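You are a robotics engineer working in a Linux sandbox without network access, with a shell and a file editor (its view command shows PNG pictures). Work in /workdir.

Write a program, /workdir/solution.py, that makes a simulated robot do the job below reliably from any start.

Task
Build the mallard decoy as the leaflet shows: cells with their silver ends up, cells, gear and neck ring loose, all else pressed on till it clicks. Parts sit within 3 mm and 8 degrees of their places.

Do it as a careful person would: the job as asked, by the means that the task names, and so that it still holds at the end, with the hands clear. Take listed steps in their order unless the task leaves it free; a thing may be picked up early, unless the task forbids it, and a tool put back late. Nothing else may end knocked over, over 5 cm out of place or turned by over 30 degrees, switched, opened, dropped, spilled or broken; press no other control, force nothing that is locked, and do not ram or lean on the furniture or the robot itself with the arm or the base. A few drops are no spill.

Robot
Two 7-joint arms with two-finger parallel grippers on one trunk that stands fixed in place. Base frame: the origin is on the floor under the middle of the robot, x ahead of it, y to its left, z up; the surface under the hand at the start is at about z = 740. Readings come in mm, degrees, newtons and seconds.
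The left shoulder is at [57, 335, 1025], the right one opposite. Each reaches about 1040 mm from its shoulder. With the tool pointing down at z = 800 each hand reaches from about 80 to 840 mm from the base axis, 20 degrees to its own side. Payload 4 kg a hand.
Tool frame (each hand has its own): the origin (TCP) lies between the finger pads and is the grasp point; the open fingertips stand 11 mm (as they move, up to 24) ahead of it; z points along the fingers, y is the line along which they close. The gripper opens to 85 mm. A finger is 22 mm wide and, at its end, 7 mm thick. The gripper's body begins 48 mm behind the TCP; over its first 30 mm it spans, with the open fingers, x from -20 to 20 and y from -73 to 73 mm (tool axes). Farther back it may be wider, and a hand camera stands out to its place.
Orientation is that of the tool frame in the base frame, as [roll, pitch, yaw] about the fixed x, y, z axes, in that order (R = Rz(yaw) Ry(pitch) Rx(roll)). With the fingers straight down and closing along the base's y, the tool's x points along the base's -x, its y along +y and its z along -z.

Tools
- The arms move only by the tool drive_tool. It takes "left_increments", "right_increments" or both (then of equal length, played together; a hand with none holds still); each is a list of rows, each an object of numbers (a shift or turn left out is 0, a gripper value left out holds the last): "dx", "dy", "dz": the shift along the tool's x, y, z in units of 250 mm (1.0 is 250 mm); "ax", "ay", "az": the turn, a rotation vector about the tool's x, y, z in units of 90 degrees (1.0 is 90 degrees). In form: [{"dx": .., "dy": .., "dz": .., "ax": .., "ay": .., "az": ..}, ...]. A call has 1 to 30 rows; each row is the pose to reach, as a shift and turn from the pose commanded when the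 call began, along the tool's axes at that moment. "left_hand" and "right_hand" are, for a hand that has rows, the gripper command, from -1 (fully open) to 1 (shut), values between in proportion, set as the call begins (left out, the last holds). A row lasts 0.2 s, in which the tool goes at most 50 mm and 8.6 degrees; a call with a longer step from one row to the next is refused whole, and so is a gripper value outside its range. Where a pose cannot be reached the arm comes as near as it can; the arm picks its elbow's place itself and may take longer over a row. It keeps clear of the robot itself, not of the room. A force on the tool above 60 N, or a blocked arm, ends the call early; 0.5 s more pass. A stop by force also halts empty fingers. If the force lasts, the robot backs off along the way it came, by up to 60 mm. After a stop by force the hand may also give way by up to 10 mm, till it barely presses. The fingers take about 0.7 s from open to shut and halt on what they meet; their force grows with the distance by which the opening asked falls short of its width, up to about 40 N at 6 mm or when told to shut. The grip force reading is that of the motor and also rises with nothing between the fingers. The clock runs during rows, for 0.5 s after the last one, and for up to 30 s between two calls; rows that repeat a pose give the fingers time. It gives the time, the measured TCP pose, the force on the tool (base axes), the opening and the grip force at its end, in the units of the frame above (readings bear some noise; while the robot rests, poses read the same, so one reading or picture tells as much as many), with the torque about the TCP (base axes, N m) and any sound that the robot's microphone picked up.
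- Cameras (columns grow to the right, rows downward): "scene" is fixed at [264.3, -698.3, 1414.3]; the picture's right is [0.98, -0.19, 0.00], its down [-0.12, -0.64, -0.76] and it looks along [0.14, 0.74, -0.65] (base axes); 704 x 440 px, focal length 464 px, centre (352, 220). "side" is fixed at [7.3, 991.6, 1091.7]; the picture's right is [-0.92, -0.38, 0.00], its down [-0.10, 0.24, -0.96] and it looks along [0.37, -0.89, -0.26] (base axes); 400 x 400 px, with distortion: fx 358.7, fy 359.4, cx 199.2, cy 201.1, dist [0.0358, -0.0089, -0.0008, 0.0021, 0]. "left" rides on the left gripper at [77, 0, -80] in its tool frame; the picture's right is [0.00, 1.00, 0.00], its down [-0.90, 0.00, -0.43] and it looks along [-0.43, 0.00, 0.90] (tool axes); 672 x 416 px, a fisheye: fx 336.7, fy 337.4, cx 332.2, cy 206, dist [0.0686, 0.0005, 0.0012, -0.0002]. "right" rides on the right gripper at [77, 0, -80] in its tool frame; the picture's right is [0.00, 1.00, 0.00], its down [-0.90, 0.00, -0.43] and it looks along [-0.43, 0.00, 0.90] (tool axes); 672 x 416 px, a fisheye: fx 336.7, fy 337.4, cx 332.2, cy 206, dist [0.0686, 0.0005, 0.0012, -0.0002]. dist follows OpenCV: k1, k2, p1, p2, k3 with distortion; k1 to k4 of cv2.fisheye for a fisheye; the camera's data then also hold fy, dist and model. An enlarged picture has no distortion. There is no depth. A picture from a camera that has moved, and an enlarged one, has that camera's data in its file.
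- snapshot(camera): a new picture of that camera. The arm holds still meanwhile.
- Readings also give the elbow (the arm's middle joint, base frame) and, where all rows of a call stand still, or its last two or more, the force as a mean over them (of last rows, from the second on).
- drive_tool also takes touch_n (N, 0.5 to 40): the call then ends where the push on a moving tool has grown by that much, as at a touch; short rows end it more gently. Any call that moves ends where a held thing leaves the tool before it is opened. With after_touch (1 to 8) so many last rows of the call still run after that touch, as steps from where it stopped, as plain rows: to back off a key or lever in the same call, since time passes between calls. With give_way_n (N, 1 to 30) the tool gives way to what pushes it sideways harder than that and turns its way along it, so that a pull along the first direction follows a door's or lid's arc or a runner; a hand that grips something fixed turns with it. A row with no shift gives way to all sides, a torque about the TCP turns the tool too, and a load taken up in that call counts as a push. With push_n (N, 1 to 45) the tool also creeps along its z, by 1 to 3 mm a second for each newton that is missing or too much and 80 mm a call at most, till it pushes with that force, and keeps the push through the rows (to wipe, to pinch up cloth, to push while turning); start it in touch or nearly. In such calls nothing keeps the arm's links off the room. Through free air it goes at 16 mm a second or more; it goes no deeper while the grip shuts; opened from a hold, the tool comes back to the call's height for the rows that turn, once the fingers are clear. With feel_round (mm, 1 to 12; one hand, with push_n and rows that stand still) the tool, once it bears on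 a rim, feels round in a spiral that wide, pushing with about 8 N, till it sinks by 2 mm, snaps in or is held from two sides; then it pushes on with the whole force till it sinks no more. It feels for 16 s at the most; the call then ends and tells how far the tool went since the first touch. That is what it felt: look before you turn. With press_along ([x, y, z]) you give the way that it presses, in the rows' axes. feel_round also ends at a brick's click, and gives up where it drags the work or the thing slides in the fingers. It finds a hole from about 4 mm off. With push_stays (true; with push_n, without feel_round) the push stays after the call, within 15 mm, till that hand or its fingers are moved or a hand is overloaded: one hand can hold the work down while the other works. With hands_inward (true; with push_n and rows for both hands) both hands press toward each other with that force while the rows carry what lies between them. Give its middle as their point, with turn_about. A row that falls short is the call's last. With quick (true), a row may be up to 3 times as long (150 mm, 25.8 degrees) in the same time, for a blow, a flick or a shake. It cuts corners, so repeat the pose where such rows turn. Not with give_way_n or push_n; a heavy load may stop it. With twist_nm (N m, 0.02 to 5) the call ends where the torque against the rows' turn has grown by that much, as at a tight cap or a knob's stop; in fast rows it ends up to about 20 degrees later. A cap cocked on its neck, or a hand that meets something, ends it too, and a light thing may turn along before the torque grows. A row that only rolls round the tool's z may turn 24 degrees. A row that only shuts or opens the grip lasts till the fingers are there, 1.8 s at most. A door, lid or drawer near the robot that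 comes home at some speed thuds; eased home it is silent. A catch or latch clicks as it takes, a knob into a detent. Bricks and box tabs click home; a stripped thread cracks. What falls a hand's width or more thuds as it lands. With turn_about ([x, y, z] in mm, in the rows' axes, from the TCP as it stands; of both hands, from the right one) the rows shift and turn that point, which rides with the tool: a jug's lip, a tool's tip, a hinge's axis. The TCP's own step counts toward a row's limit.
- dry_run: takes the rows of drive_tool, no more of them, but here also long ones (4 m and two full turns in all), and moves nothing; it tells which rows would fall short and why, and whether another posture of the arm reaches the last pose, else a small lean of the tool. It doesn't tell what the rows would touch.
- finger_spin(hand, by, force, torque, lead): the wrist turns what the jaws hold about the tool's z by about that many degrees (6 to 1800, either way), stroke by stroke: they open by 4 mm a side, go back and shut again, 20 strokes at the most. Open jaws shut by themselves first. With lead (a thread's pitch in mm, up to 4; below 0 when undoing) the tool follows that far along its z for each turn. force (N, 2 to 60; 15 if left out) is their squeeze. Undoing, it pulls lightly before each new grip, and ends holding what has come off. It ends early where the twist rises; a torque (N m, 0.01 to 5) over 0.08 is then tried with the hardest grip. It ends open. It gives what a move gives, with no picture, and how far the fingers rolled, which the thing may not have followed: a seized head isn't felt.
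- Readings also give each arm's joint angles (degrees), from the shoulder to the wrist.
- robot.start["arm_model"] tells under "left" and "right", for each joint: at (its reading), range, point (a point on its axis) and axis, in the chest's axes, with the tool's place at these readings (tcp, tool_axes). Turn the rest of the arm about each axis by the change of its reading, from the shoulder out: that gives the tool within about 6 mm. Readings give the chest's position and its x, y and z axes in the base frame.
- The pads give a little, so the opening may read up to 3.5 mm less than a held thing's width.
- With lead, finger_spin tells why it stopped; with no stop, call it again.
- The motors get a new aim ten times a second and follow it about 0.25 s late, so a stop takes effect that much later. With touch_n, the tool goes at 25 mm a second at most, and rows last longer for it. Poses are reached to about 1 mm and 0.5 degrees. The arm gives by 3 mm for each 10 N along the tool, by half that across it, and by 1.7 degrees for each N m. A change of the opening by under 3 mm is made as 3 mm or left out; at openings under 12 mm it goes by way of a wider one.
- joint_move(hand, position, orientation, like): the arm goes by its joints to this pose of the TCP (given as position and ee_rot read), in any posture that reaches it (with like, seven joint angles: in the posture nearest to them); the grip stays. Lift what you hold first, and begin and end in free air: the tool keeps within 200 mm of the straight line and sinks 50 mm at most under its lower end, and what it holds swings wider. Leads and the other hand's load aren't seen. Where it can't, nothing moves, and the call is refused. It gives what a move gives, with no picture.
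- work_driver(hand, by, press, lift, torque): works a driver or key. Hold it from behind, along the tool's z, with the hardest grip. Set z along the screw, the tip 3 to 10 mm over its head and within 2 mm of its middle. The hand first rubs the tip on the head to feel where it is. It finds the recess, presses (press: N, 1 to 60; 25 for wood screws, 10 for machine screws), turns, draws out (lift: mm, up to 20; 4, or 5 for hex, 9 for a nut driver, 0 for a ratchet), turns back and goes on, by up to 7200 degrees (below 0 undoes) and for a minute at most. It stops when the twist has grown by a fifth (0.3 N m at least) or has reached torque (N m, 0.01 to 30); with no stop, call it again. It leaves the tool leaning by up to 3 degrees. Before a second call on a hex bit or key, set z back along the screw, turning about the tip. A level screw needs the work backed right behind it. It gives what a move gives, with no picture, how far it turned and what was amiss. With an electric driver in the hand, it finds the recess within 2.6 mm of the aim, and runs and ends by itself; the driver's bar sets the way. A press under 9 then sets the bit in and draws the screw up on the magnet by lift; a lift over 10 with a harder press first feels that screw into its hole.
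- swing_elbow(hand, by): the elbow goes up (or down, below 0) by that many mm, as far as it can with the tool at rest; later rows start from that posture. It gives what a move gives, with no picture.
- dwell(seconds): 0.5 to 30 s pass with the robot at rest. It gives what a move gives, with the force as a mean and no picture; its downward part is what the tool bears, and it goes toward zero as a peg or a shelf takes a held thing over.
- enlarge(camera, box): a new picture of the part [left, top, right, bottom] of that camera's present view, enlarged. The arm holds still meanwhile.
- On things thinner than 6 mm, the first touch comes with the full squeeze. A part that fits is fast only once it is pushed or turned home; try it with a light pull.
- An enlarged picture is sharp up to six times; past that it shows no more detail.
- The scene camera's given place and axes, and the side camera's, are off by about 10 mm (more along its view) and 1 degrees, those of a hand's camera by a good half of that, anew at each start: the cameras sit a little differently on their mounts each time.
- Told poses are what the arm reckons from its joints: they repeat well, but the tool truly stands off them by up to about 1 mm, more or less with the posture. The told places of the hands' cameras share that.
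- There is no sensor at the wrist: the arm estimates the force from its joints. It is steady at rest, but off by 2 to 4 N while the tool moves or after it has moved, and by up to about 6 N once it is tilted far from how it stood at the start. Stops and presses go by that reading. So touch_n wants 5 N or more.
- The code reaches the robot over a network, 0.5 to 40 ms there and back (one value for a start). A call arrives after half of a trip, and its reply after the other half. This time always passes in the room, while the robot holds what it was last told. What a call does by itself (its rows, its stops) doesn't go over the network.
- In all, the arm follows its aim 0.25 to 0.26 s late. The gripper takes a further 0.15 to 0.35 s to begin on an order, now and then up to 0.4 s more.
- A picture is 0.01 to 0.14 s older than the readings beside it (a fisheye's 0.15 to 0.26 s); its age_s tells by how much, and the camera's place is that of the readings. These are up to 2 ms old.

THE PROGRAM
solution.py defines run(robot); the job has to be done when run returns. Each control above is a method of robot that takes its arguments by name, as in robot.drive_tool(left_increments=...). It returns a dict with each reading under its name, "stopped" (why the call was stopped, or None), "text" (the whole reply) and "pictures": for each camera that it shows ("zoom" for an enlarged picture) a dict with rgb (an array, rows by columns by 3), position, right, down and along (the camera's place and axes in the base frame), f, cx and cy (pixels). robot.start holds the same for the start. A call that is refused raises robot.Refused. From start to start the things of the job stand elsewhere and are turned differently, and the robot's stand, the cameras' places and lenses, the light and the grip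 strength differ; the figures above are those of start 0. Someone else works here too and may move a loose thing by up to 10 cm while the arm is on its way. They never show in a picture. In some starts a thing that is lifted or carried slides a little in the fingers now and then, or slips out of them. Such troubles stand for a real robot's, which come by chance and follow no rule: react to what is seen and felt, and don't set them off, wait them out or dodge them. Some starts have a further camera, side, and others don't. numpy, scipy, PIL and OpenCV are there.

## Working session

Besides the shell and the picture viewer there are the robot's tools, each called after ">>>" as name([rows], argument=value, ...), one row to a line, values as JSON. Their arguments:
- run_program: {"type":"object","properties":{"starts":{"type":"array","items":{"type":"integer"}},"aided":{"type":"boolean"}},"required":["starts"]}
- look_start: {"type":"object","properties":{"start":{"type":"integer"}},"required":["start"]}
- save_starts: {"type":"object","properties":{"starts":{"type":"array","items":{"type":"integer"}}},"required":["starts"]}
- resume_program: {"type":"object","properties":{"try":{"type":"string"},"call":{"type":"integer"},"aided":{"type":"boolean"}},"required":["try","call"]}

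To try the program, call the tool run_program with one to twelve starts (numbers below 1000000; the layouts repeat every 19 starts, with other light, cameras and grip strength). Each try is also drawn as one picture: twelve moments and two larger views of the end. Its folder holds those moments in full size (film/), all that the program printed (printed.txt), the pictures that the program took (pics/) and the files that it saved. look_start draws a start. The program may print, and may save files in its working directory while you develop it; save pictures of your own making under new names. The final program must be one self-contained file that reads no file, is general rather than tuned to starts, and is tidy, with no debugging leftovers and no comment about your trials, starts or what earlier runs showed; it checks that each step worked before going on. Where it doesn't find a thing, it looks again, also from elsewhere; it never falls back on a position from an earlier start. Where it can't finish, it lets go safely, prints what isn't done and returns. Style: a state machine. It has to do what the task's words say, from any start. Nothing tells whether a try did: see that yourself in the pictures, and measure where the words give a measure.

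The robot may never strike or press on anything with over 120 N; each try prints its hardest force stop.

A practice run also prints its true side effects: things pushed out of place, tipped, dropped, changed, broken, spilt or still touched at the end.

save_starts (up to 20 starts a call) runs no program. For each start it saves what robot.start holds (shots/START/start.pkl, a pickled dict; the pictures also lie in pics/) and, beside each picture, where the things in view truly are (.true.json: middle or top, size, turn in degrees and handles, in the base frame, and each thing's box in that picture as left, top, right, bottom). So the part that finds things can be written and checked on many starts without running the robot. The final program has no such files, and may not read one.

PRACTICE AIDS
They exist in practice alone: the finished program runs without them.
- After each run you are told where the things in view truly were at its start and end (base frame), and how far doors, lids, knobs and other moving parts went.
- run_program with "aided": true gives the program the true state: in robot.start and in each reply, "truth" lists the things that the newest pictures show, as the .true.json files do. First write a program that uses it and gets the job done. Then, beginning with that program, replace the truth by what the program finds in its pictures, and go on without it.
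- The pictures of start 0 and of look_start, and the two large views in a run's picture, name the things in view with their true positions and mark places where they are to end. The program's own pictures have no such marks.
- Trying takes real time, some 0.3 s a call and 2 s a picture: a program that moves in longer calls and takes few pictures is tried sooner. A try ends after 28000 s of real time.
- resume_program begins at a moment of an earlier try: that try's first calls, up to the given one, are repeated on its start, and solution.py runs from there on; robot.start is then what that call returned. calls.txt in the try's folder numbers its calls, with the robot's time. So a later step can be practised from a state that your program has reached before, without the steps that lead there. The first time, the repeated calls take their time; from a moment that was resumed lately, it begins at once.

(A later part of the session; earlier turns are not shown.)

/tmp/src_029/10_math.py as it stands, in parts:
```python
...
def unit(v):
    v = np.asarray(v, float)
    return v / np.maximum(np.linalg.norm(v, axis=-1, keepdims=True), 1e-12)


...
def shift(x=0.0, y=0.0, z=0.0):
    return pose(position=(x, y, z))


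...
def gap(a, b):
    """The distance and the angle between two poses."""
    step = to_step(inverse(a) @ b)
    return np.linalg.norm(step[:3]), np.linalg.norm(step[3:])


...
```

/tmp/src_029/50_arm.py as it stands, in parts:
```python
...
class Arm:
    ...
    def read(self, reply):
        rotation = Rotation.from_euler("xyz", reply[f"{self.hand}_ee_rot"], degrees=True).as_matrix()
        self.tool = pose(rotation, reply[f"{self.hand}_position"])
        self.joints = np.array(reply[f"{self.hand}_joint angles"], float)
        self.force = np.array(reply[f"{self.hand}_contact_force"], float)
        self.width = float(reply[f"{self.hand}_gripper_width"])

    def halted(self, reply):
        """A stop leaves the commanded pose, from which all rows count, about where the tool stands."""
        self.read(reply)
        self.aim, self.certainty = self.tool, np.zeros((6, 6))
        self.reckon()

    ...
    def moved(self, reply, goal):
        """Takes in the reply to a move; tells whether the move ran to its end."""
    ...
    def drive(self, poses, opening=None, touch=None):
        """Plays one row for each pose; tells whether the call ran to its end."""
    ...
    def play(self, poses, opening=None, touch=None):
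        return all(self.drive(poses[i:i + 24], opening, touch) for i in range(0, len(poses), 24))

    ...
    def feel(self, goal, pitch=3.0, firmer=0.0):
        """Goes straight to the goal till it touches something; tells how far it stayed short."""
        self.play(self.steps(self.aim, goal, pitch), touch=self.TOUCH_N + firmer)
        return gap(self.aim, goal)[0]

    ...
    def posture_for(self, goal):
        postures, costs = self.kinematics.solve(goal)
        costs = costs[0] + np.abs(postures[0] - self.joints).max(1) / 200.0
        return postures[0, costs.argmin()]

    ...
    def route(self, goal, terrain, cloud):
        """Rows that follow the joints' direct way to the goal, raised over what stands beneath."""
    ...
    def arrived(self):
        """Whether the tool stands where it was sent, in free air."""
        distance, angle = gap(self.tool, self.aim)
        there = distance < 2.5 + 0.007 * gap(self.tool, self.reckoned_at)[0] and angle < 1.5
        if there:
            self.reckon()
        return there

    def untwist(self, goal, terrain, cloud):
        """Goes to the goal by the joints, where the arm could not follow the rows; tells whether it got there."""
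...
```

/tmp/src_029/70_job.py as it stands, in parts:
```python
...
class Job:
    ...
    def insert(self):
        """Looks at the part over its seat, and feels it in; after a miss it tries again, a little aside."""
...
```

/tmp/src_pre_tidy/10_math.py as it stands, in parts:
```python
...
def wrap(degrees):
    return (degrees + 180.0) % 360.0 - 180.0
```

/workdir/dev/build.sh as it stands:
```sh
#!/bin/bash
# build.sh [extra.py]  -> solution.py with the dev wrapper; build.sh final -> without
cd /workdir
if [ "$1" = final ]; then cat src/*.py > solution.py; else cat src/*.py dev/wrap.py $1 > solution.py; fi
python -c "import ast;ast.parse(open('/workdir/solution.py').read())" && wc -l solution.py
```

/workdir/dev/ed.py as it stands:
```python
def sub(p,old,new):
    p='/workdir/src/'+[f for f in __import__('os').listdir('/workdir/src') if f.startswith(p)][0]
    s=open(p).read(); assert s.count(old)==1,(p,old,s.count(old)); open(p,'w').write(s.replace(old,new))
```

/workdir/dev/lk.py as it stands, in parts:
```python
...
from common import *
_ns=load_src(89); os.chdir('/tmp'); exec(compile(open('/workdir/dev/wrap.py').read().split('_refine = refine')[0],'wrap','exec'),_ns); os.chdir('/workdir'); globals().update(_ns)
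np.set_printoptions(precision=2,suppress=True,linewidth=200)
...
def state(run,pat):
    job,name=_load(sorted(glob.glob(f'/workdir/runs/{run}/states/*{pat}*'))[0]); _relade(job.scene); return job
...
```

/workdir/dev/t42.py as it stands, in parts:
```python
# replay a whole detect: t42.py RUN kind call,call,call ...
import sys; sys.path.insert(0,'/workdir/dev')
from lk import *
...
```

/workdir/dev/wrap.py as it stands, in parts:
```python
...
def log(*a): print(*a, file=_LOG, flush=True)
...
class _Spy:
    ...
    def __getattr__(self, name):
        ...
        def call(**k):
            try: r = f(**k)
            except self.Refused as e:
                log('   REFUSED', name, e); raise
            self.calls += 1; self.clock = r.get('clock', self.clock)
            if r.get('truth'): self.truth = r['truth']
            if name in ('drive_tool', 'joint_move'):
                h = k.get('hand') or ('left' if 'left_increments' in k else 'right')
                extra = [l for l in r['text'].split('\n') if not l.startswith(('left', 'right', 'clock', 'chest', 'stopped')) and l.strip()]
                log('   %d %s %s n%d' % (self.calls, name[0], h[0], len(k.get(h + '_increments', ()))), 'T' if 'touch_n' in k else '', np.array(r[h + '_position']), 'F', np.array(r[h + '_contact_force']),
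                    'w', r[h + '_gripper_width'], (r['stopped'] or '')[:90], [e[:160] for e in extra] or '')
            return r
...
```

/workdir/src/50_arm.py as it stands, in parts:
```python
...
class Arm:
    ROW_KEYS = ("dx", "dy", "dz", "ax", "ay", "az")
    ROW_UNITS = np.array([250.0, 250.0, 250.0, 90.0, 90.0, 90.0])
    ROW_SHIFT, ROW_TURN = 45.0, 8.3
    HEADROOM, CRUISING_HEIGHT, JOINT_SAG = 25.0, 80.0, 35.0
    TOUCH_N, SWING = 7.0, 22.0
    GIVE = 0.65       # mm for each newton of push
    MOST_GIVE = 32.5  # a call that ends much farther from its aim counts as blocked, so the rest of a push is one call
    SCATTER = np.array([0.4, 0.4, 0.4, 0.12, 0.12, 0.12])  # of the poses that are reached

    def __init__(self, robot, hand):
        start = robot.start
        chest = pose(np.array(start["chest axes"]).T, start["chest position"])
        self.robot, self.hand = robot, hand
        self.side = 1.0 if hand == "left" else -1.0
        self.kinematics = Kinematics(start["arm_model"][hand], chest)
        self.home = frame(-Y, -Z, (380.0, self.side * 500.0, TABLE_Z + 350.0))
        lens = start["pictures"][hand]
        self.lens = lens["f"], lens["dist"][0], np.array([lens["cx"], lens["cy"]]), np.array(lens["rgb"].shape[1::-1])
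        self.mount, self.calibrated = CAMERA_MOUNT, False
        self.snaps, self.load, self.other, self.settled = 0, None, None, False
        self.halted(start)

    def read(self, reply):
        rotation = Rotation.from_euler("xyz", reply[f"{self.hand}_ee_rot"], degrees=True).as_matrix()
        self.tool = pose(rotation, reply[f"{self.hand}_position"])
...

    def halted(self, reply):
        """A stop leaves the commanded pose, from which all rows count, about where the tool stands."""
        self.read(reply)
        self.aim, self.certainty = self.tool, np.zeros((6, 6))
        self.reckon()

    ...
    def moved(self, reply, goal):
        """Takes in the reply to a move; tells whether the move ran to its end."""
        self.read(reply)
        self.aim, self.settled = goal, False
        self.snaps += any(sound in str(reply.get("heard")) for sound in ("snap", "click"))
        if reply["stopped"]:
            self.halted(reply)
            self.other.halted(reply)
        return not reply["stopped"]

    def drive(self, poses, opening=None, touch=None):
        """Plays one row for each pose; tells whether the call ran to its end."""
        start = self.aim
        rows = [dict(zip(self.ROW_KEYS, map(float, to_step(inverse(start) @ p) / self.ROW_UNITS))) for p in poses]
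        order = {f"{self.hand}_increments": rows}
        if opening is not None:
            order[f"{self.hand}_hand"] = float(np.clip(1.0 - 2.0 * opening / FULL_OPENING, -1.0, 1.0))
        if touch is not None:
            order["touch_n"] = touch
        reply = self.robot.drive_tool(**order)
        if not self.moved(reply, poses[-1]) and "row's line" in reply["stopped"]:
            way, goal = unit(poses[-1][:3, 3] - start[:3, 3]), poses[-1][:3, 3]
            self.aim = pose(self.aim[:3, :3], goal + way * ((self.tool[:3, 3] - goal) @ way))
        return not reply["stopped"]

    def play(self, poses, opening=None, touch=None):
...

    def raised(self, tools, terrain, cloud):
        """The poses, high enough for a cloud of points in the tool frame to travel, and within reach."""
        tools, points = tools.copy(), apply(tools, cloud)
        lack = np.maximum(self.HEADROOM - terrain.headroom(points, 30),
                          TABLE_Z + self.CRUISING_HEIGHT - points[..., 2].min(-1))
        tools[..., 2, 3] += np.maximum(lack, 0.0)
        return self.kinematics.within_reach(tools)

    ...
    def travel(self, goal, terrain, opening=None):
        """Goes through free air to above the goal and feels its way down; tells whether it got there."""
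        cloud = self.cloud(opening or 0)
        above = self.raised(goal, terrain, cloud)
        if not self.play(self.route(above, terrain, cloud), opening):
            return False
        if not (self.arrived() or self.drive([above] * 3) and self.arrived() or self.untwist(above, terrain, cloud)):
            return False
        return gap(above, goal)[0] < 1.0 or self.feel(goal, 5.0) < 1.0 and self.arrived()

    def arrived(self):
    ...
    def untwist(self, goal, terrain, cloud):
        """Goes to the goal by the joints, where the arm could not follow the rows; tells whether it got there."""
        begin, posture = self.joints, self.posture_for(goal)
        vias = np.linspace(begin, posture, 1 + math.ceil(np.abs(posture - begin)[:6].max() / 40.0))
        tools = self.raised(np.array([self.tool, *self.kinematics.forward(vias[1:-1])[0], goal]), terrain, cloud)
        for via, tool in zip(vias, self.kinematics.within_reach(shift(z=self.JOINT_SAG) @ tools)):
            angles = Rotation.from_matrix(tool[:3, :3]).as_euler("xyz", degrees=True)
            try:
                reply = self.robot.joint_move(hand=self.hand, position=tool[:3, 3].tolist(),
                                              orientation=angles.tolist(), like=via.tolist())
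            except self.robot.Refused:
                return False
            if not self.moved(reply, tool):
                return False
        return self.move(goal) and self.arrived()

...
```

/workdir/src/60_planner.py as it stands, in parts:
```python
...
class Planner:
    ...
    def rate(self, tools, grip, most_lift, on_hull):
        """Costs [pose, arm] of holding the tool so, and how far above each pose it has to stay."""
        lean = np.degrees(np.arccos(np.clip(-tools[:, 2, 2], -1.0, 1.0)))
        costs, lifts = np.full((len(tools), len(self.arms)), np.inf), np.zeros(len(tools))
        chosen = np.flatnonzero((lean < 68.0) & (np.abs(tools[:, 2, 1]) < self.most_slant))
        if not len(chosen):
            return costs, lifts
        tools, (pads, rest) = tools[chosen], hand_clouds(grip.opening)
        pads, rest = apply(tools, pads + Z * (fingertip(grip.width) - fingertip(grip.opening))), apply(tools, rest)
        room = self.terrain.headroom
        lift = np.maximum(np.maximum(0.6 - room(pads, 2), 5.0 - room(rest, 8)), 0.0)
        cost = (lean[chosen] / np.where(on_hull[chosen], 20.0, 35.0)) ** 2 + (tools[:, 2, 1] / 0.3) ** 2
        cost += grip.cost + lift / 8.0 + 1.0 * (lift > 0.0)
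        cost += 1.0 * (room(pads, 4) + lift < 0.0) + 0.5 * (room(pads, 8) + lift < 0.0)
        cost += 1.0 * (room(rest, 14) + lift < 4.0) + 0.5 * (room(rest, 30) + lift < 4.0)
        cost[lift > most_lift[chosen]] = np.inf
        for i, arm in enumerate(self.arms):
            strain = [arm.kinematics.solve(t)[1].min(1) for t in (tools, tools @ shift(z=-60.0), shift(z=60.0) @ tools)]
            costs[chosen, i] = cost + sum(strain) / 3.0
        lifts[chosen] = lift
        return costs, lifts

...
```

>>> resume_program(try="029_start107", call=148, aided=true)

```text
start 107: the program ran to its end; ended at 273 s after 5 calls; force stops 1, the hardest at 255 N; side effects: dk cell1 is still touched; picture: runs/030_start107/film.png
truly, at the start (base frame, mm): decoy hull middle [387.0, 103.0, 802.0], turned 105.0 degrees; orange cell middle [210.0, 284.0, 765.0], turned -69.0 degrees; orange cell middle [566.0, 191.0, 765.0], turned 6.0 degrees; orange cell middle [577.0, 277.0, 765.0], turned -15.0 degrees; orange cell middle [485.0, 359.0, 765.0], turned -4.0 degrees; red drive gear middle [482.0, 599.0, 744.0], turned 75.0 degrees; white neck ring middle [313.0, -98.0, 744.0], turned -154.0 degrees; yellow cell lid middle [264.0, 586.0, 746.0], turned -16.0 degrees; wing motor middle [235.0, 132.0, 753.0], turned 92.0 degrees; blue receiver middle [666.0, 296.0, 748.0], turned 89.0 degrees; decoy back middle [669.0, 480.0, 776.0], turned 128.0 degrees; green drake head middle [251.0, -202.0, 757.0], turned -168.0 degrees; decoy tail middle [424.0, -234.0, 755.0], turned 172.0 degrees; left decoy wing middle [316.0, -316.0, 750.0], turned -93.0 degrees; right decoy wing middle [530.0, -162.0, 750.0], turned -166.0 degrees; leaflet middle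 [726.0, 37.0, 873.0], turned -85.0 degrees
truly, at the end (base frame, mm): decoy hull middle [387.0, 103.0, 802.0], turned 105.0 degrees; orange cell middle [177.0, 287.0, 747.0], turned -95.0 degrees; orange cell middle [416.0, 62.0, 826.0], turned 134.0 degrees; orange cell middle [577.0, 277.0, 765.0], turned -15.0 degrees; orange cell middle [485.0, 359.0, 765.0], turned -4.0 degrees; red drive gear middle [482.0, 599.0, 744.0], turned 75.0 degrees; white neck ring middle [313.0, -98.0, 744.0], turned -154.0 degrees; yellow cell lid middle [264.0, 586.0, 746.0], turned -16.0 degrees; wing motor middle [235.0, 132.0, 753.0], turned 92.0 degrees; blue receiver middle [666.0, 296.0, 748.0], turned 89.0 degrees; decoy back middle [669.0, 480.0, 776.0], turned 128.0 degrees; green drake head middle [251.0, -202.0, 757.0], turned -168.0 degrees; decoy tail middle [424.0, -234.0, 755.0], turned 172.0 degrees; left decoy wing middle [316.0, -316.0, 750.0], turned -93.0 degrees; right decoy wing middle [530.0, -162.0, 750.0], turned -166.0 degrees; drilled block middle [285.0, 390.0, 751.0], turned -90.0 degrees
clock: 269.4
left_position: [379.9, 500.1, 1090.0]
left_ee_rot: [-180.0, 0.0, 0.1]
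left_contact_force: [1.0, 1.2, 0.5]
left_torque: [-0.12, 0.32, -0.13]
left_gripper_width: 22.7
left_grip_force: 0.1
left_joint angles: [34.6, 16.8, 83.0, 92.5, -16.7, 85.6, 49.3]
left_elbow: [171.1, 266.0, 1425.9]
right_position: [242.6, 273.0, 1016.6]
right_ee_rot: [179.8, 0.0, 139.3]
right_contact_force: [0.9, -0.6, 0.9]
right_torque: [0.14, 0.26, -0.05]
right_gripper_width: 22.7
right_grip_force: 0.0
right_joint angles: [61.1, 53.9, -46.3, 36.1, 36.3, 98.2, 52.7]
right_elbow: [228.9, -38.1, 1276.1]
right hand out of reach, approached as far as the arm can: row 1 (row 1: the arm would meet the other arm; short by 45.0 mm and 1.0 degrees)
right joints allow a turn about the tool's z of: [240.0, 0.0]
chest position: [0.0, 0.1, 1024.8]
chest axes: [[1.0, 0.0, 0.0], [0.0, 1.0, 0.0], [0.0, 0.0, 1.0]]
stops so far: 1, the hardest at 255 N
right hand would fall short: row 1, 2, 3, 4 (row 1: the arm would meet the other arm; short by 25.0 mm and 0.0 degrees; no clear posture reaches the last pose from here; it does with the tool turned by [30.0, 2.0, 0.0] degrees about the base axes)
every row is in reach
>> ['clock: 271.1', 'right_position: [242.5, 273.0, 1016.6]', 'right_ee_rot: [179.8, 0.0, 139.3]', 'right_contact_force: [0.8, -0.7, 0.9]', 'right_joint angles: [61.1, 53.9, -46.3, 36.1, 36.3, 98.2, 52.7]', 'right_elbow: [228.9, -38.1, 1276.1]', 'right hand out of reach, approached as far as the arm can: row 1 (row 1: the arm would meet the other arm; short by 15.0 mm and 0.0 degrees)', "right joints allow a turn about the tool's z of: [240.0, 0.0]", 'stops so far: 1, the hardest at 255 N']
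>> ['clock: 272.8', 'right_position: [343.0, 222.9, 1016.7]', 'right_ee_rot: [179.8, -0.1, 139.3]', 'right_contact_force: [0.0, 1.1, -0.7]', 'right_joint angles: [49.5, 52.3, -46.4, 39.9, 35.2, 96.6, 61.9]', 'right_elbow: [280.0, -84.1, 1286.1]', "right joints allow a turn about the tool's z of: [250.0, -120.0]", 'stops so far: 1, the hardest at 255 N']
```

```bash
cd /workdir; grep -H -E "out of reach|would meet" runs/0{21,22,23,24,25,28}_start*/log.txt | cut -c1-330 | awk -F: '{c[$1]++; if (c[$1]<=3) print}' | head -50; echo; grep -l -E "out of reach" runs/0{21,22,23,24,25,28}_start*/log.txt | wc -l; grep -h -E "^   [0-9]+ j " runs/0{21,22,23,24,25,28}_start*/log.txt | wc -l
```

```text
0
14
```

```bash
cd /workdir && cat > /tmp/d.py <<'E'
import re,glob,numpy as np
rows=[]
for f in glob.glob('/workdir/runs/02[1-58]_start*/log.txt'):
    best=(1e9,)
    for l in open(f):
        m=re.match(r'   (\d+) d ([lr]) n\d+ T? ?\[(.*?)\]',l)
        if m:
            p=np.array(m.group(3).split(),float); s=np.array([60,330 if m.group(2)=='r' else -330])
            d=np.linalg.norm(p[:2]-s)
            if d<best[0]: best=(round(d),m.group(2),p.round().tolist(),m.group(1))
    rows.append((best,f.split('/')[3]))
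for r in sorted(rows)[:25]: print(r)
E
python /tmp/d.py
```

```text
((141, 'l', [189.0, -388.0, 1030.0], '597'), '024_start69')
((152, 'r', [210.0, 302.0, 930.0], '122'), '025_start84')
((153, 'r', [211.0, 304.0, 930.0], '114'), '023_start65')
((155, 'r', [208.0, 284.0, 844.0], '110'), '025_start88')
((155, 'r', [209.0, 285.0, 827.0], '76'), '025_start69')
((156, 'r', [209.0, 284.0, 844.0], '71'), '021_start31')
((177, 'r', [233.0, 291.0, 844.0], '122'), '022_start46')
((180, 'l', [240.0, -338.0, 898.0], '566'), '023_start57')
((181, 'l', [240.0, -338.0, 898.0], '421'), '024_start76')
((181, 'l', [241.0, -338.0, 898.0], '533'), '022_start38')
((181, 'r', [236.0, 290.0, 829.0], '127'), '028_start103')
((182, 'l', [242.0, -337.0, 897.0], '406'), '028_start95')
((225, 'l', [231.0, -184.0, 966.0], '456'), '024_start73')
((225, 'r', [229.0, 182.0, 930.0], '103'), '025_start90')
((236, 'r', [251.0, 190.0, 801.0], '98'), '022_start52')
((236, 'r', [251.0, 191.0, 801.0], '97'), '021_start33')
((237, 'r', [251.0, 190.0, 822.0], '95'), '024_start71')
((241, 'r', [296.0, 378.0, 801.0], '132'), '021_start29')
((242, 'l', [294.0, -270.0, 919.0], '233'), '028_start96')
((242, 'r', [297.0, 377.0, 828.0], '137'), '023_start67')
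((254, 'l', [275.0, -196.0, 841.0], '336'), '022_start55')
((254, 'l', [276.0, -195.0, 790.0], '370'), '028_start93')
((255, 'l', [276.0, -195.0, 765.0], '354'), '024_start74')
((259, 'l', [317.0, -296.0, 958.0], '509'), '028_start92')
((263, 'l', [238.0, -136.0, 962.0], '294'), '023_start58')
```

```bash
cd /workdir && grep -h -B4 -A3 -E "^   [0-9]+ j " runs/0{21,22,23,24,25,28}_start*/log.txt | cut -c1-170 | head -90; grep -l "MISS" runs/0{21,22,23,24,25,28}_start*/log.txt | wc -l;  grep -h "REFUSED" runs/0{21,22,23,24,25,28}_start*/log.txt | cut -c1-250 | head
```

```text
     follow_rider motor True [ 0.65 -0.15 -1.66  0.27  1.22 -0.15] 0.78/0.65/167 0.84/0.64/165
PRESS motor call 225 clock 372 real 711 cpu 72 
   226 d l n18  [ 379.7  498.9 1093. ] F [-0.1 -1.   0.4] w 35.5  
   227 d l n3  [ 380.   498.7 1092.8] F [-0.1 -1.2  0.5] w 35.5  
   228 j l n0  [ 380.1  498.8 1127.8] F [0.3 0.  0.8] w 35.5  
   229 j l n0  [ 380.2  500.  1125.4] F [ 0.2 -0.4  1.3] w 35.5  
   230 d l n3  [ 380.4  500.2 1089.5] F [-0.4  0.1 -0.8] w 35.5  
   231 d r n16  [ 529.4 -129.2  903. ] F [ 0.7 -0.3  0.9] w 0.0  
   232 d r n4 T [ 528.9 -131.   886. ] F [1.1 0.4 0.1] w 0.0  
--
     follow_rider tail True [-0.94 -0.47 -0.22  0.31 -1.49  0.69] 0.68/1.00/264 0.70/1.00/264 0.68/1.00/264 0.76/1.00/265
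PRESS tail call 470 clock 723 real 1237 cpu 89 
   471 d l n15  [ 381.5  500.2 1092.1] F [ 1.1 -1.2 -1.3] w 43.2  
   472 d l n3  [ 381.9  499.8 1091.9] F [ 0.8 -1.7 -1.3] w 43.2  
   473 j l n0  [ 381.7  499.8 1127.7] F [ 1.  -0.3 -2. ] w 43.2  
   474 j l n0  [ 380.3  500.5 1124.9] F [ 0.8 -0.7 -0.7] w 43.2  
   475 d l n3  [ 379.4  500.1 1089.6] F [ 1.1 -0.7 -0.3] w 43.2  
   476 d r n24  [427.6 -26.2 923. ] F [ 0.1 -1.1 -0.3] w 0.0  
   477 d r n1  [419.9 -14.6 917.9] F [ 0.9 -0.8  0.5] w 0.0  
--
   29 d l n3  [ 379.2 -142.9 1047.8] F [ 0.3  1.4 -1. ] w 85.1  
   REFUSED joint_move it found no way there; nothing moved
   30 d l n12  [ 503.2   -5.8 1048.3] F [-1.1 -1.  -0.7] w 85.1  
   31 d l n3  [ 503.1   -6.  1048.5] F [-0.8 -0.7 -0.7] w 85.1  
   32 j l n0  [ 502.8   -6.1 1083.8] F [ 1.1 -0.3 -0.9] w 85.1  
   33 j l n0  [ 468.5  -29.8 1078.6] F [-0.5 -0.4 -0.9] w 85.1  
   34 d l n3  [ 468.3  -29.6 1043.3] F [ 0.3  0.2 -0.1] w 85.1  
   35 d l n3 T [ 468.3  -29.7 1029.1] F [-0.2 -0.6  0.8] w 85.1  
   37 look r190 [ 389.62 -143.9   819.57]
--
     follow receiver True [ 0.97  0.11 -0.3  -0.   -0.   -0.35] 0.94/0.60/99
GRASP cell call 70 clock 159 real 376 cpu 55 
   71 d r n4  [361.7 170.7 849.8] F [-1.  -2.7  0. ] w 22.8  
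   72 d r n3  [361.6 170.7 849.3] F [-1.2 -3.1  0.2] w 22.8  
   73 j r n0  [361.  170.6 909.9] F [-1.2 -3.3 -0.8] w 22.8  
   74 j r n0  [337.9 176.2 880.8] F [ 0.  -2.5  0.1] w 22.8  
   75 d r n3  [338.2 175.7 845.5] F [ 0.  -2.6  0.4] w 22.8  
   76 d r n11 T [337.3 176.6 791.8] F [-0.7 -2.6  0.9] w 22.8  
   78 look r51 [344.05 164.79 769.3 ]
--
   600 look r240 [ 330. -450.  740.]
     follow left wing True [ 0.7  -2.11 -0.52  0.   -0.01  0.31] 0.76/0.48/319
   601 d l n7  [ 455.7 -297.8 1038.7] F [-0.7  0.4 -0.4] w 33.7  
   602 d l n3  [ 455.2 -298.1 1038.9] F [-0.8  0.4 -0.4] w 33.7  
   603 j l n0  [ 455.1 -297.8 1073.8] F [-0.3 -0.2 -0.7] w 33.7  
   604 j l n0  [ 429.4 -309.3 1068. ] F [ 0.3  0.5 -0.6] w 33.7  
   605 d l n3  [ 429.1 -308.8 1033.4] F [-0.3  0.3  0.1] w 33.7  
   607 look r240 [ 330. -450.  740.]
     follow left wing False [0. 0. 0. 0. 0. 0.] 0.82/0.18/121
--
FINISH right wing call 654 clock 1002 real 1303 cpu 92 
   655 d l n1  [ 379.7  500.1 1089.8] F [-0.6  0.4 -0.7] w 33.7  
   656 d r n11  [ 380.6 -496.1 1094.5] F [0.6 1.  0.4] w 32.6  
   657 d r n3  [ 380.6 -496.2 1094.4] F [0.6 0.9 0.3] w 32.6  
   658 j r n0  [ 380.8 -495.9 1129.4] F [ 0.8  0.3 -1.2] w 32.6  
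   659 j r n0  [ 380.3 -499.7 1124.8] F [1.2 0.8 0.3] w 32.6  
   660 d r n3  [ 379.5 -499.6 1089.2] F [1.9 1.1 0.9] w 32.6  
--
   163 d l n3  [558.7  -3.3 889.2] F [-1.3  1.2 -0.7] w 58.1  
CHECK cell lid call 163 clock 280 real 572 cpu 68 
   164 d l n3  [562.9  16.9 983.9] F [-0.8  0.6 -0.5] w 58.1  
   165 d l n3  [562.9  16.9 984. ] F [-1.2  0.7 -0.5] w 58.1  
   166 j l n0  [ 562.9   17.2 1020. ] F [-1.5 -0.1  0.1] w 58.1  
   167 j l n0  [ 563.6   16.7 1015.1] F [ 0.1  0.  -0.2] w 58.1  
   168 d l n3  [563.5  17.1 979.7] F [-0.3  0.  -1.1] w 58.1  
   170 look r115 [558.39  -2.53 849.43]
     follow hull True [ 0.06 -0.29  0.12 -0.   -0.    0.03] 0.92/0.89/2175
72
   REFUSED joint_move it found no way there; nothing moved
   REFUSED joint_move it found no way there; nothing moved
   REFUSED joint_move it found no way there; nothing moved
```

```bash
cd /workdir && cat > /tmp/e.py <<'E'
import sys; sys.path.insert(0,'/workdir/dev')
from ed import sub
sub('50', '''        self.snaps, self.load, self.other, self.settled = 0, None, None, False
        self.halted(start)
''', '''        self.snaps, self.load, self.other, self.settled = 0, None, None, False
        self.shortfall, self.berth = "", self.BERTH
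        self.read(start)
        self.rebase()
''')
sub('50', '''    TOUCH_N, SWING = 7.0, 22.0
''', '''    TOUCH_N, SWING = 7.0, 22.0
    BERTH = 230.0     # that the wrist had better keep from the other arm's shoulder, seen from above
''')
sub('50', '''    def halted(self, reply):
        """A stop leaves the commanded pose, from which all rows count, about where the tool stands."""
        self.read(reply)
        self.aim,''', '''    def rebase(self):
        """A stop or a shortfall leaves the commanded pose, from which all rows count, about where the tool stands."""
        self.aim,''')
sub('50', '''        if reply["stopped"]:
            self.halted(reply)
            self.other.halted(reply)
        return not reply["stopped"]
''', '''        remarks = [remark for remark in reply["text"].splitlines() if "out of reach" in remark]
        self.shortfall = remarks[0] if remarks and not reply["stopped"] and max(gap(self.tool, goal)) > 4.0 else ""
        if reply["stopped"]:
            self.other.read(reply)
            self.other.rebase()
        elif not self.shortfall:
            return True
        self.rebase()
        return False
''')
sub('50', '''        if not self.moved(reply, poses[-1]) and "row's line" in reply["stopped"]:
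''', '''        ran = self.moved(reply, poses[-1])
        if "row's line" in str(reply["stopped"]):
''')
sub('50', '''goal + way * ((self.tool[:3, 3] - goal) @ way))
        return not reply["stopped"]
''', '''goal + way * ((self.tool[:3, 3] - goal) @ way))
        return ran
''')
sub('50', '''    def raised(self, tools, terrain, cloud):
''', '''    def crowding(self, tools):
        """The cost of coming so close to the other arm."""
        wrists = tools[:, :2, 3] - self.kinematics.hand_length * tools[:, :2, 2]
        return np.maximum(self.berth - np.linalg.norm(wrists - self.other.kinematics.shoulder[:2], axis=1), 0.0) / 25.0

    def raised(self, tools, terrain, cloud):
''')
sub('50', '''        if not self.play(self.route(above, terrain, cloud), opening):
            return False
        if not (self.arrived() or self.drive([above] * 3) and self.arrived() or self.untwist(above, terrain, cloud)):
            return False
        return gap(above, goal)[0] < 1.0 or self.feel(goal, 5.0) < 1.0 and self.arrived()
''', '''        ran = self.play(self.route(above, terrain, cloud), opening)
        if not (ran or self.shortfall):
            return False
        there = ran and (self.arrived() or self.drive([above] * 3) and self.arrived())
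        if "other arm" in self.shortfall:
            self.give_way(terrain, cloud)
        if not (there or self.untwist(above, terrain, cloud)):
            return False
        return gap(above, goal)[0] < 1.0 or self.feel(goal, 5.0) < 1.0 and self.arrived()

    def give_way(self, terrain, cloud):
        """Draws the hand away from the other arm, and gives that a wider berth from now on."""
        away = unit((self.tool[:3, 3] - self.other.kinematics.shoulder) * [1, 1, 0])
        self.feel(self.raised(shift(*(80.0 * away)) @ self.aim, terrain, cloud), 5.0)
        if np.linalg.norm((self.tool[:3, 3] - self.other.kinematics.shoulder)[:2]) < self.berth + 160.0:
            self.berth += 50.0
''')
sub('50', '''        begin, posture = self.joints, self.posture_for(goal)
''', '''        self.rebase()
        begin, posture = self.joints, self.posture_for(goal)
''')
sub('60', '''cost + sum(strain) / 3.0
''', '''cost + sum(strain) / 3.0 + arm.crowding(tools)
''')
E
python /tmp/e.py && grep -n "halted" src/*.py dev/wrap.py; python - <<'E'
s=open('/workdir/dev/wrap.py').read()
s=s.replace("if not l.startswith(('left', 'right', 'clock', 'chest', 'stopped')) and l.strip()]","if ('out of reach' in l or not l.startswith(('left', 'right', 'clock', 'chest', 'stopped'))) and l.strip()]").replace("[e[:160] for e in extra]","[e[:260] for e in extra]")
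open('/workdir/dev/wrap.py','w').write(s)
E
awk 'length>120' src/*.py; cat dev/x0.py
```

```text
def HOOK(job, state):
    if job.part is not None and job.part.attempts > 8 and job.part.seat is None and state.__name__ == 'choose': return job.give_up
```

```bash
cd /workdir && F=$(python -c "import json;print(json.load(open('runs/029_start107/pics/000_left.json'))['f'])") && echo $F && cat > dev/x3.py <<E
def HOOK(job, state):
    if state.__name__ == 'survey' and abs(job.arms[0].lens[0] - $F) < 0.02:
        log('HOOK noberth')
        for arm in job.arms: arm.berth = 100.0
    if state.__name__ == 'choose' and (sum(p.seat is not None for p in job.scene.parts) >= 4 or job.part is not None and job.part.attempts > 7): return job.finish
E
dev/build.sh dev/x3.py
```

```text
336.7
2226 solution.py
```

>>> run_program(starts=[107,88,84,46,90,29], aided=true)

```text
start 107: the program ran to its end; ended at 317 s after 172 calls; force stops 0; side effects: none; picture: runs/031_start107/film.png
truly, at the start (base frame, mm): decoy hull middle [387.0, 103.0, 802.0], turned 105.0 degrees; orange cell middle [210.0, 284.0, 765.0], turned -69.0 degrees; orange cell middle [566.0, 191.0, 765.0], turned 6.0 degrees; orange cell middle [577.0, 277.0, 765.0], turned -15.0 degrees; orange cell middle [485.0, 359.0, 765.0], turned -4.0 degrees; red drive gear middle [482.0, 599.0, 744.0], turned 75.0 degrees; white neck ring middle [313.0, -98.0, 744.0], turned -154.0 degrees; yellow cell lid middle [264.0, 586.0, 746.0], turned -16.0 degrees; wing motor middle [235.0, 132.0, 753.0], turned 92.0 degrees; blue receiver middle [666.0, 296.0, 748.0], turned 89.0 degrees; decoy back middle [669.0, 480.0, 776.0], turned 128.0 degrees; green drake head middle [251.0, -202.0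, 757.0], turned -168.0 degrees; decoy tail middle [424.0, -234.0, 755.0], turned 172.0 degrees; left decoy wing middle [316.0, -316.0, 750.0], turned -93.0 degrees; right decoy wing middle [530.0, -162.0, 750.0], turned -166.0 degrees; leaflet middle [726.0, 37.0, 873.0], turned -85.0 degrees
truly, at the end (base frame, mm): decoy hull middle [387.0, 103.0, 802.0], turned 105.0 degrees; orange cell middle [210.0, 284.0, 765.0], turned -69.0 degrees; orange cell middle [415.0, 61.0, 826.0], turned 13.0 degrees; orange cell middle [577.0, 277.0, 765.0], turned -15.0 degrees; orange cell middle [485.0, 359.0, 765.0], turned -4.0 degrees; red drive gear middle [482.0, 599.0, 744.0], turned 75.0 degrees; white neck ring middle [313.0, -98.0, 744.0], turned -154.0 degrees; yellow cell lid middle [264.0, 586.0, 746.0], turned -16.0 degrees; wing motor middle [235.0, 132.0, 753.0], turned 92.0 degrees; blue receiver middle [666.0, 296.0, 748.0], turned 89.0 degrees; decoy back middle [669.0, 480.0, 776.0], turned 128.0 degrees; green drake head middle [251.0, -202.0, 757.0], turned -168.0 degrees; decoy tail middle [424.0, -234.0, 755.0], turned 172.0 degrees; left decoy wing middle [316.0, -316.0, 750.0], turned -93.0 degrees; right decoy wing middle [530.0, -162.0, 750.0], turned -166.0 degrees; drilled block middle [285.0, 390.0, 751.0], turned -90.0 degrees
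done 1 attempts [1, 8, 0, 0, 0, 0, 0, 0, 0, 0, 0, 0, 0, 0] clock 317 real 351 cpu 60

start 88: the program ran to its end; ended at 279 s after 163 calls; force stops 0; side effects: none; picture: runs/031_start88/film.png
truly, at the start (base frame, mm): decoy hull middle [387.0, 103.0, 802.0], turned 105.0 degrees; orange cell middle [210.0, 284.0, 765.0], turned -69.0 degrees; orange cell middle [566.0, 191.0, 765.0], turned 6.0 degrees; orange cell middle [577.0, 277.0, 765.0], turned -15.0 degrees; orange cell middle [485.0, 359.0, 765.0], turned -4.0 degrees; red drive gear middle [482.0, 599.0, 744.0], turned 75.0 degrees; white neck ring middle [313.0, -98.0, 744.0], turned -154.0 degrees; yellow cell lid middle [264.0, 586.0, 746.0], turned -16.0 degrees; wing motor middle [235.0, 132.0, 753.0], turned 92.0 degrees; blue receiver middle [666.0, 296.0, 748.0], turned 89.0 degrees; decoy back middle [669.0, 480.0, 776.0], turned 128.0 degrees; green drake head middle [251.0, -202.0, 757.0], turned -168.0 degrees; decoy tail middle [424.0, -234.0, 755.0], turned 172.0 degrees; left decoy wing middle [316.0, -316.0, 750.0], turned -93.0 degrees; right decoy wing middle [530.0, -162.0, 750.0], turned -166.0 degrees; leaflet middle [726.0, 37.0, 873.0], turned -85.0 degrees
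truly, at the end (base frame, mm): decoy hull middle [387.0, 103.0, 802.0], turned 105.0 degrees; orange cell middle [377.0, 78.0, 826.0], turned 83.0 degrees; orange cell middle [415.0, 62.0, 826.0], turned 31.0 degrees; orange cell middle [409.0, 87.0, 826.0], turned 74.0 degrees; orange cell middle [384.0, 53.0, 826.0], turned 114.0 degrees; red drive gear middle [482.0, 599.0, 744.0], turned 75.0 degrees; white neck ring middle [313.0, -98.0, 744.0], turned -154.0 degrees; yellow cell lid middle [264.0, 586.0, 746.0], turned -16.0 degrees; wing motor middle [235.0, 132.0, 753.0], turned 92.0 degrees; blue receiver middle [666.0, 296.0, 748.0], turned 89.0 degrees; decoy back middle [669.0, 480.0, 776.0], turned 128.0 degrees; green drake head middle [251.0, -202.0, 757.0], turned -168.0 degrees; decoy tail middle [424.0, -234.0, 755.0], turned 172.0 degrees; left decoy wing middle [316.0, -316.0, 750.0], turned -93.0 degrees; right decoy wing middle [530.0, -162.0, 750.0], turned -166.0 degrees; drilled block middle [285.0, 390.0, 751.0], turned -90.0 degrees
done 4 attempts [1, 1, 1, 1, 0, 0, 0, 0, 0, 0, 0, 0, 0, 0] clock 279 real 348 cpu 55

start 84: the program ran to its end; ended at 250 s after 144 calls; force stops 0; side effects: none; picture: runs/031_start84/film.png
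truly, at the start (base frame, mm): decoy hull middle [484.0, -56.0, 802.0], turned 179.0 degrees; orange cell middle [382.0, 290.0, 765.0], turned -106.0 degrees; orange cell middle [233.0, 291.0, 765.0], turned -79.0 degrees; orange cell middle [213.0, 110.0, 765.0], turned -57.0 degrees; orange cell middle [482.0, 256.0, 765.0], turned -35.0 degrees; red drive gear middle [299.0, 50.0, 744.0], turned 124.0 degrees; white neck ring middle [263.0, -70.0, 744.0], turned -54.0 degrees; yellow cell lid middle [264.0, 402.0, 746.0], turned -58.0 degrees; wing motor middle [546.0, 239.0, 753.0], turned 65.0 degrees; blue receiver middle [564.0, 327.0, 748.0], turned -35.0 degrees; decoy back middle [478.0, 112.0, 776.0], turned 179.0 degrees; green drake head middle [271.0, -302.0, 757.0], turned -71.0 degrees; decoy tail middle [479.0, -383.0, 755.0], turned 75.0 degrees; left decoy wing middle [413.0, -245.0, 750.0], turned 127.0 degrees; right decoy wing middle [661.0, -377.0, 750.0], turned -12.0 degrees; leaflet middle [767.0, -35.0, 873.0], turned -95.0 degrees
truly, at the end (base frame, mm): decoy hull middle [484.0, -56.0, 802.0], turned 179.0 degrees; orange cell middle [530.0, -73.0, 826.0], turned 169.0 degrees; orange cell middle [505.0, -41.0, 826.0], turned -88.0 degrees; orange cell middle [504.0, -73.0, 826.0], turned 39.0 degrees; orange cell middle [531.0, -41.0, 826.0], turned 61.0 degrees; red drive gear middle [299.0, 50.0, 744.0], turned 124.0 degrees; white neck ring middle [263.0, -70.0, 744.0], turned -54.0 degrees; yellow cell lid middle [264.0, 402.0, 746.0], turned -58.0 degrees; wing motor middle [546.0, 239.0, 753.0], turned 65.0 degrees; blue receiver middle [564.0, 327.0, 748.0], turned -35.0 degrees; decoy back middle [478.0, 112.0, 776.0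], turned 179.0 degrees; green drake head middle [271.0, -302.0, 757.0], turned -71.0 degrees; decoy tail middle [479.0, -383.0, 755.0], turned 75.0 degrees; left decoy wing middle [413.0, -245.0, 750.0], turned 127.0 degrees; right decoy wing middle [661.0, -377.0, 750.0], turned -12.0 degrees
done 4 attempts [1, 1, 1, 1, 0, 0, 0, 0, 0, 0, 0, 0, 0, 0] clock 250 real 307 cpu 52

start 46: the program ran to its end; ended at 245 s after 145 calls; force stops 0; side effects: none; picture: runs/031_start46/film.png
truly, at the start (base frame, mm): decoy hull middle [484.0, -56.0, 802.0], turned 179.0 degrees; orange cell middle [382.0, 290.0, 765.0], turned -106.0 degrees; orange cell middle [233.0, 291.0, 765.0], turned -79.0 degrees; orange cell middle [213.0, 110.0, 765.0], turned -57.0 degrees; orange cell middle [482.0, 256.0, 765.0], turned -35.0 degrees; red drive gear middle [299.0, 50.0, 744.0], turned 124.0 degrees; white neck ring middle [263.0, -70.0, 744.0], turned -54.0 degrees; yellow cell lid middle [264.0, 402.0, 746.0], turned -58.0 degrees; wing motor middle [546.0, 239.0, 753.0], turned 65.0 degrees; blue receiver middle [564.0, 327.0, 748.0], turned -35.0 degrees; decoy back middle [478.0, 112.0, 776.0], turned 179.0 degrees; green drake head middle [271.0, -302.0, 757.0], turned -71.0 degrees; decoy tail middle [479.0, -383.0, 755.0], turned 75.0 degrees; left decoy wing middle [413.0, -245.0, 750.0], turned 127.0 degrees; right decoy wing middle [661.0, -377.0, 750.0], turned -12.0 degrees; leaflet middle [767.0, -35.0, 873.0], turned -95.0 degrees
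truly, at the end (base frame, mm): decoy hull middle [484.0, -56.0, 802.0], turned 179.0 degrees; orange cell middle [505.0, -73.0, 826.0], turned -88.0 degrees; orange cell middle [531.0, -41.0, 826.0], turned 114.0 degrees; orange cell middle [530.0, -73.0, 826.0], turned -179.0 degrees; orange cell middle [505.0, -40.0, 826.0], turned 62.0 degrees; red drive gear middle [299.0, 50.0, 744.0], turned 124.0 degrees; white neck ring middle [263.0, -70.0, 744.0], turned -54.0 degrees; yellow cell lid middle [264.0, 402.0, 746.0], turned -58.0 degrees; wing motor middle [546.0, 239.0, 753.0], turned 65.0 degrees; blue receiver middle [564.0, 327.0, 748.0], turned -35.0 degrees; decoy back middle [478.0, 112.0, 776.0], turned 179.0 degrees; green drake head middle [271.0, -302.0, 757.0], turned -71.0 degrees; decoy tail middle [479.0, -383.0, 755.0], turned 75.0 degrees; left decoy wing middle [413.0, -245.0, 750.0], turned 127.0 degrees; right decoy wing middle [661.0, -377.0, 750.0], turned -12.0 degrees
done 4 attempts [1, 1, 1, 1, 0, 0, 0, 0, 0, 0, 0, 0, 0, 0] clock 245 real 328 cpu 60

start 90: the program ran to its end; ended at 272 s after 161 calls; force stops 0; side effects: none; picture: runs/031_start90/film.png
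truly, at the start (base frame, mm): decoy hull middle [447.0, 117.0, 802.0], turned 174.0 degrees; orange cell middle [549.0, 284.0, 765.0], turned 55.0 degrees; orange cell middle [212.0, 520.0, 765.0], turned 73.0 degrees; orange cell middle [252.0, 191.0, 765.0], turned -76.0 degrees; orange cell middle [563.0, 324.0, 765.0], turned 144.0 degrees; red drive gear middle [222.0, 542.0, 744.0], turned 11.0 degrees; white neck ring middle [323.0, -172.0, 744.0], turned 48.0 degrees; yellow cell lid middle [409.0, 579.0, 746.0], turned -164.0 degrees; wing motor middle [430.0, 310.0, 753.0], turned 142.0 degrees; blue receiver middle [351.0, 323.0, 748.0], turned 157.0 degrees; decoy back middle [576.0, 479.0, 776.0], turned -130.0 degrees; green drake head middle [264.0, -61.0, 757.0], turned -173.0 degrees; decoy tail middle [384.0, -345.0, 755.0], turned -98.0 degrees; left decoy wing middle [419.0, -135.0, 750.0], turned 16.0 degrees; right decoy wing middle [560.0, -250.0, 750.0], turned -165.0 degrees; leaflet middle [744.0, 113.0, 873.0], turned -91.0 degrees
truly, at the end (base frame, mm): decoy hull middle [447.0, 117.0, 802.0], turned 174.0 degrees; orange cell middle [495.0, 128.0, 826.0], turned -85.0 degrees; orange cell middle [492.0, 96.0, 826.0], turned -7.0 degrees; orange cell middle [466.0, 99.0, 826.0], turned -135.0 degrees; orange cell middle [470.0, 131.0, 826.0], turned 121.0 degrees; red drive gear middle [222.0, 542.0, 744.0], turned 11.0 degrees; white neck ring middle [323.0, -172.0, 744.0], turned 48.0 degrees; yellow cell lid middle [409.0, 579.0, 746.0], turned -164.0 degrees; wing motor middle [430.0, 310.0, 753.0], turned 142.0 degrees; blue receiver middle [351.0, 323.0, 748.0], turned 157.0 degrees; decoy back middle [576.0, 479.0,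 776.0], turned -130.0 degrees; green drake head middle [264.0, -61.0, 757.0], turned -173.0 degrees; decoy tail middle [384.0, -345.0, 755.0], turned -98.0 degrees; left decoy wing middle [419.0, -135.0, 750.0], turned 16.0 degrees; right decoy wing middle [560.0, -250.0, 750.0], turned -165.0 degrees; drilled block middle [285.0, 390.0, 751.0], turned -90.0 degrees
done 4 attempts [1, 1, 1, 1, 0, 0, 0, 0, 0, 0, 0, 0, 0, 0] clock 272 real 337 cpu 58

start 29: the program ran to its end; ended at 274 s after 164 calls; force stops 0; side effects: none; picture: runs/031_start29/film.png
truly, at the start (base frame, mm): decoy hull middle [490.0, -133.0, 802.0], turned 177.0 degrees; orange cell middle [392.0, 197.0, 765.0], turned -62.0 degrees; orange cell middle [356.0, 243.0, 765.0], turned 127.0 degrees; orange cell middle [534.0, 56.0, 765.0], turned -119.0 degrees; orange cell middle [297.0, 381.0, 765.0], turned 21.0 degrees; red drive gear middle [516.0, 144.0, 744.0], turned -51.0 degrees; white neck ring middle [362.0, -527.0, 744.0], turned 141.0 degrees; yellow cell lid middle [361.0, 425.0, 746.0], turned 110.0 degrees; wing motor middle [363.0, 49.0, 753.0], turned -117.0 degrees; blue receiver middle [352.0, 149.0, 748.0], turned -125.0 degrees; decoy back middle [592.0, 302.0, 776.0], turned -177.0 degrees; green drake head middle [228.0, -438.0, 757.0], turned 35.0 degrees; decoy tail middle [314.0, -293.0, 755.0], turned -81.0 degrees; left decoy wing middle [436.0, -374.0, 750.0], turned -170.0 degrees; right decoy wing middle [551.0, -369.0, 750.0], turned -4.0 degrees; leaflet middle [763.0, -85.0, 873.0], turned -89.0 degrees
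truly, at the end (base frame, mm): decoy hull middle [490.0, -133.0, 802.0], turned 177.0 degrees; orange cell middle [511.0, -151.0, 826.0], turned 162.0 degrees; orange cell middle [536.0, -152.0, 826.0], turned 152.0 degrees; orange cell middle [538.0, -120.0, 826.0], turned 170.0 degrees; orange cell middle [512.0, -119.0, 826.0], turned -100.0 degrees; red drive gear middle [516.0, 144.0, 744.0], turned -51.0 degrees; white neck ring middle [362.0, -527.0, 744.0], turned 141.0 degrees; yellow cell lid middle [361.0, 425.0, 746.0], turned 110.0 degrees; wing motor middle [363.0, 49.0, 753.0], turned -117.0 degrees; blue receiver middle [352.0, 149.0, 748.0], turned -125.0 degrees; decoy back middle [592.0, 302.0, 776.0], turned -177.0 degrees; green drake head middle [228.0, -438.0, 757.0], turned 35.0 degrees; decoy tail middle [314.0, -293.0, 755.0], turned -81.0 degrees; left decoy wing middle [436.0, -374.0, 750.0], turned -170.0 degrees; right decoy wing middle [551.0, -369.0, 750.0], turned -4.0 degrees; drilled block middle [285.0, 240.0, 751.0], turned -90.0 degrees
done 4 attempts [1, 2, 1, 1, 0, 0, 0, 0, 0, 0, 0, 0, 0, 0] clock 274 real 342 cpu 66
```

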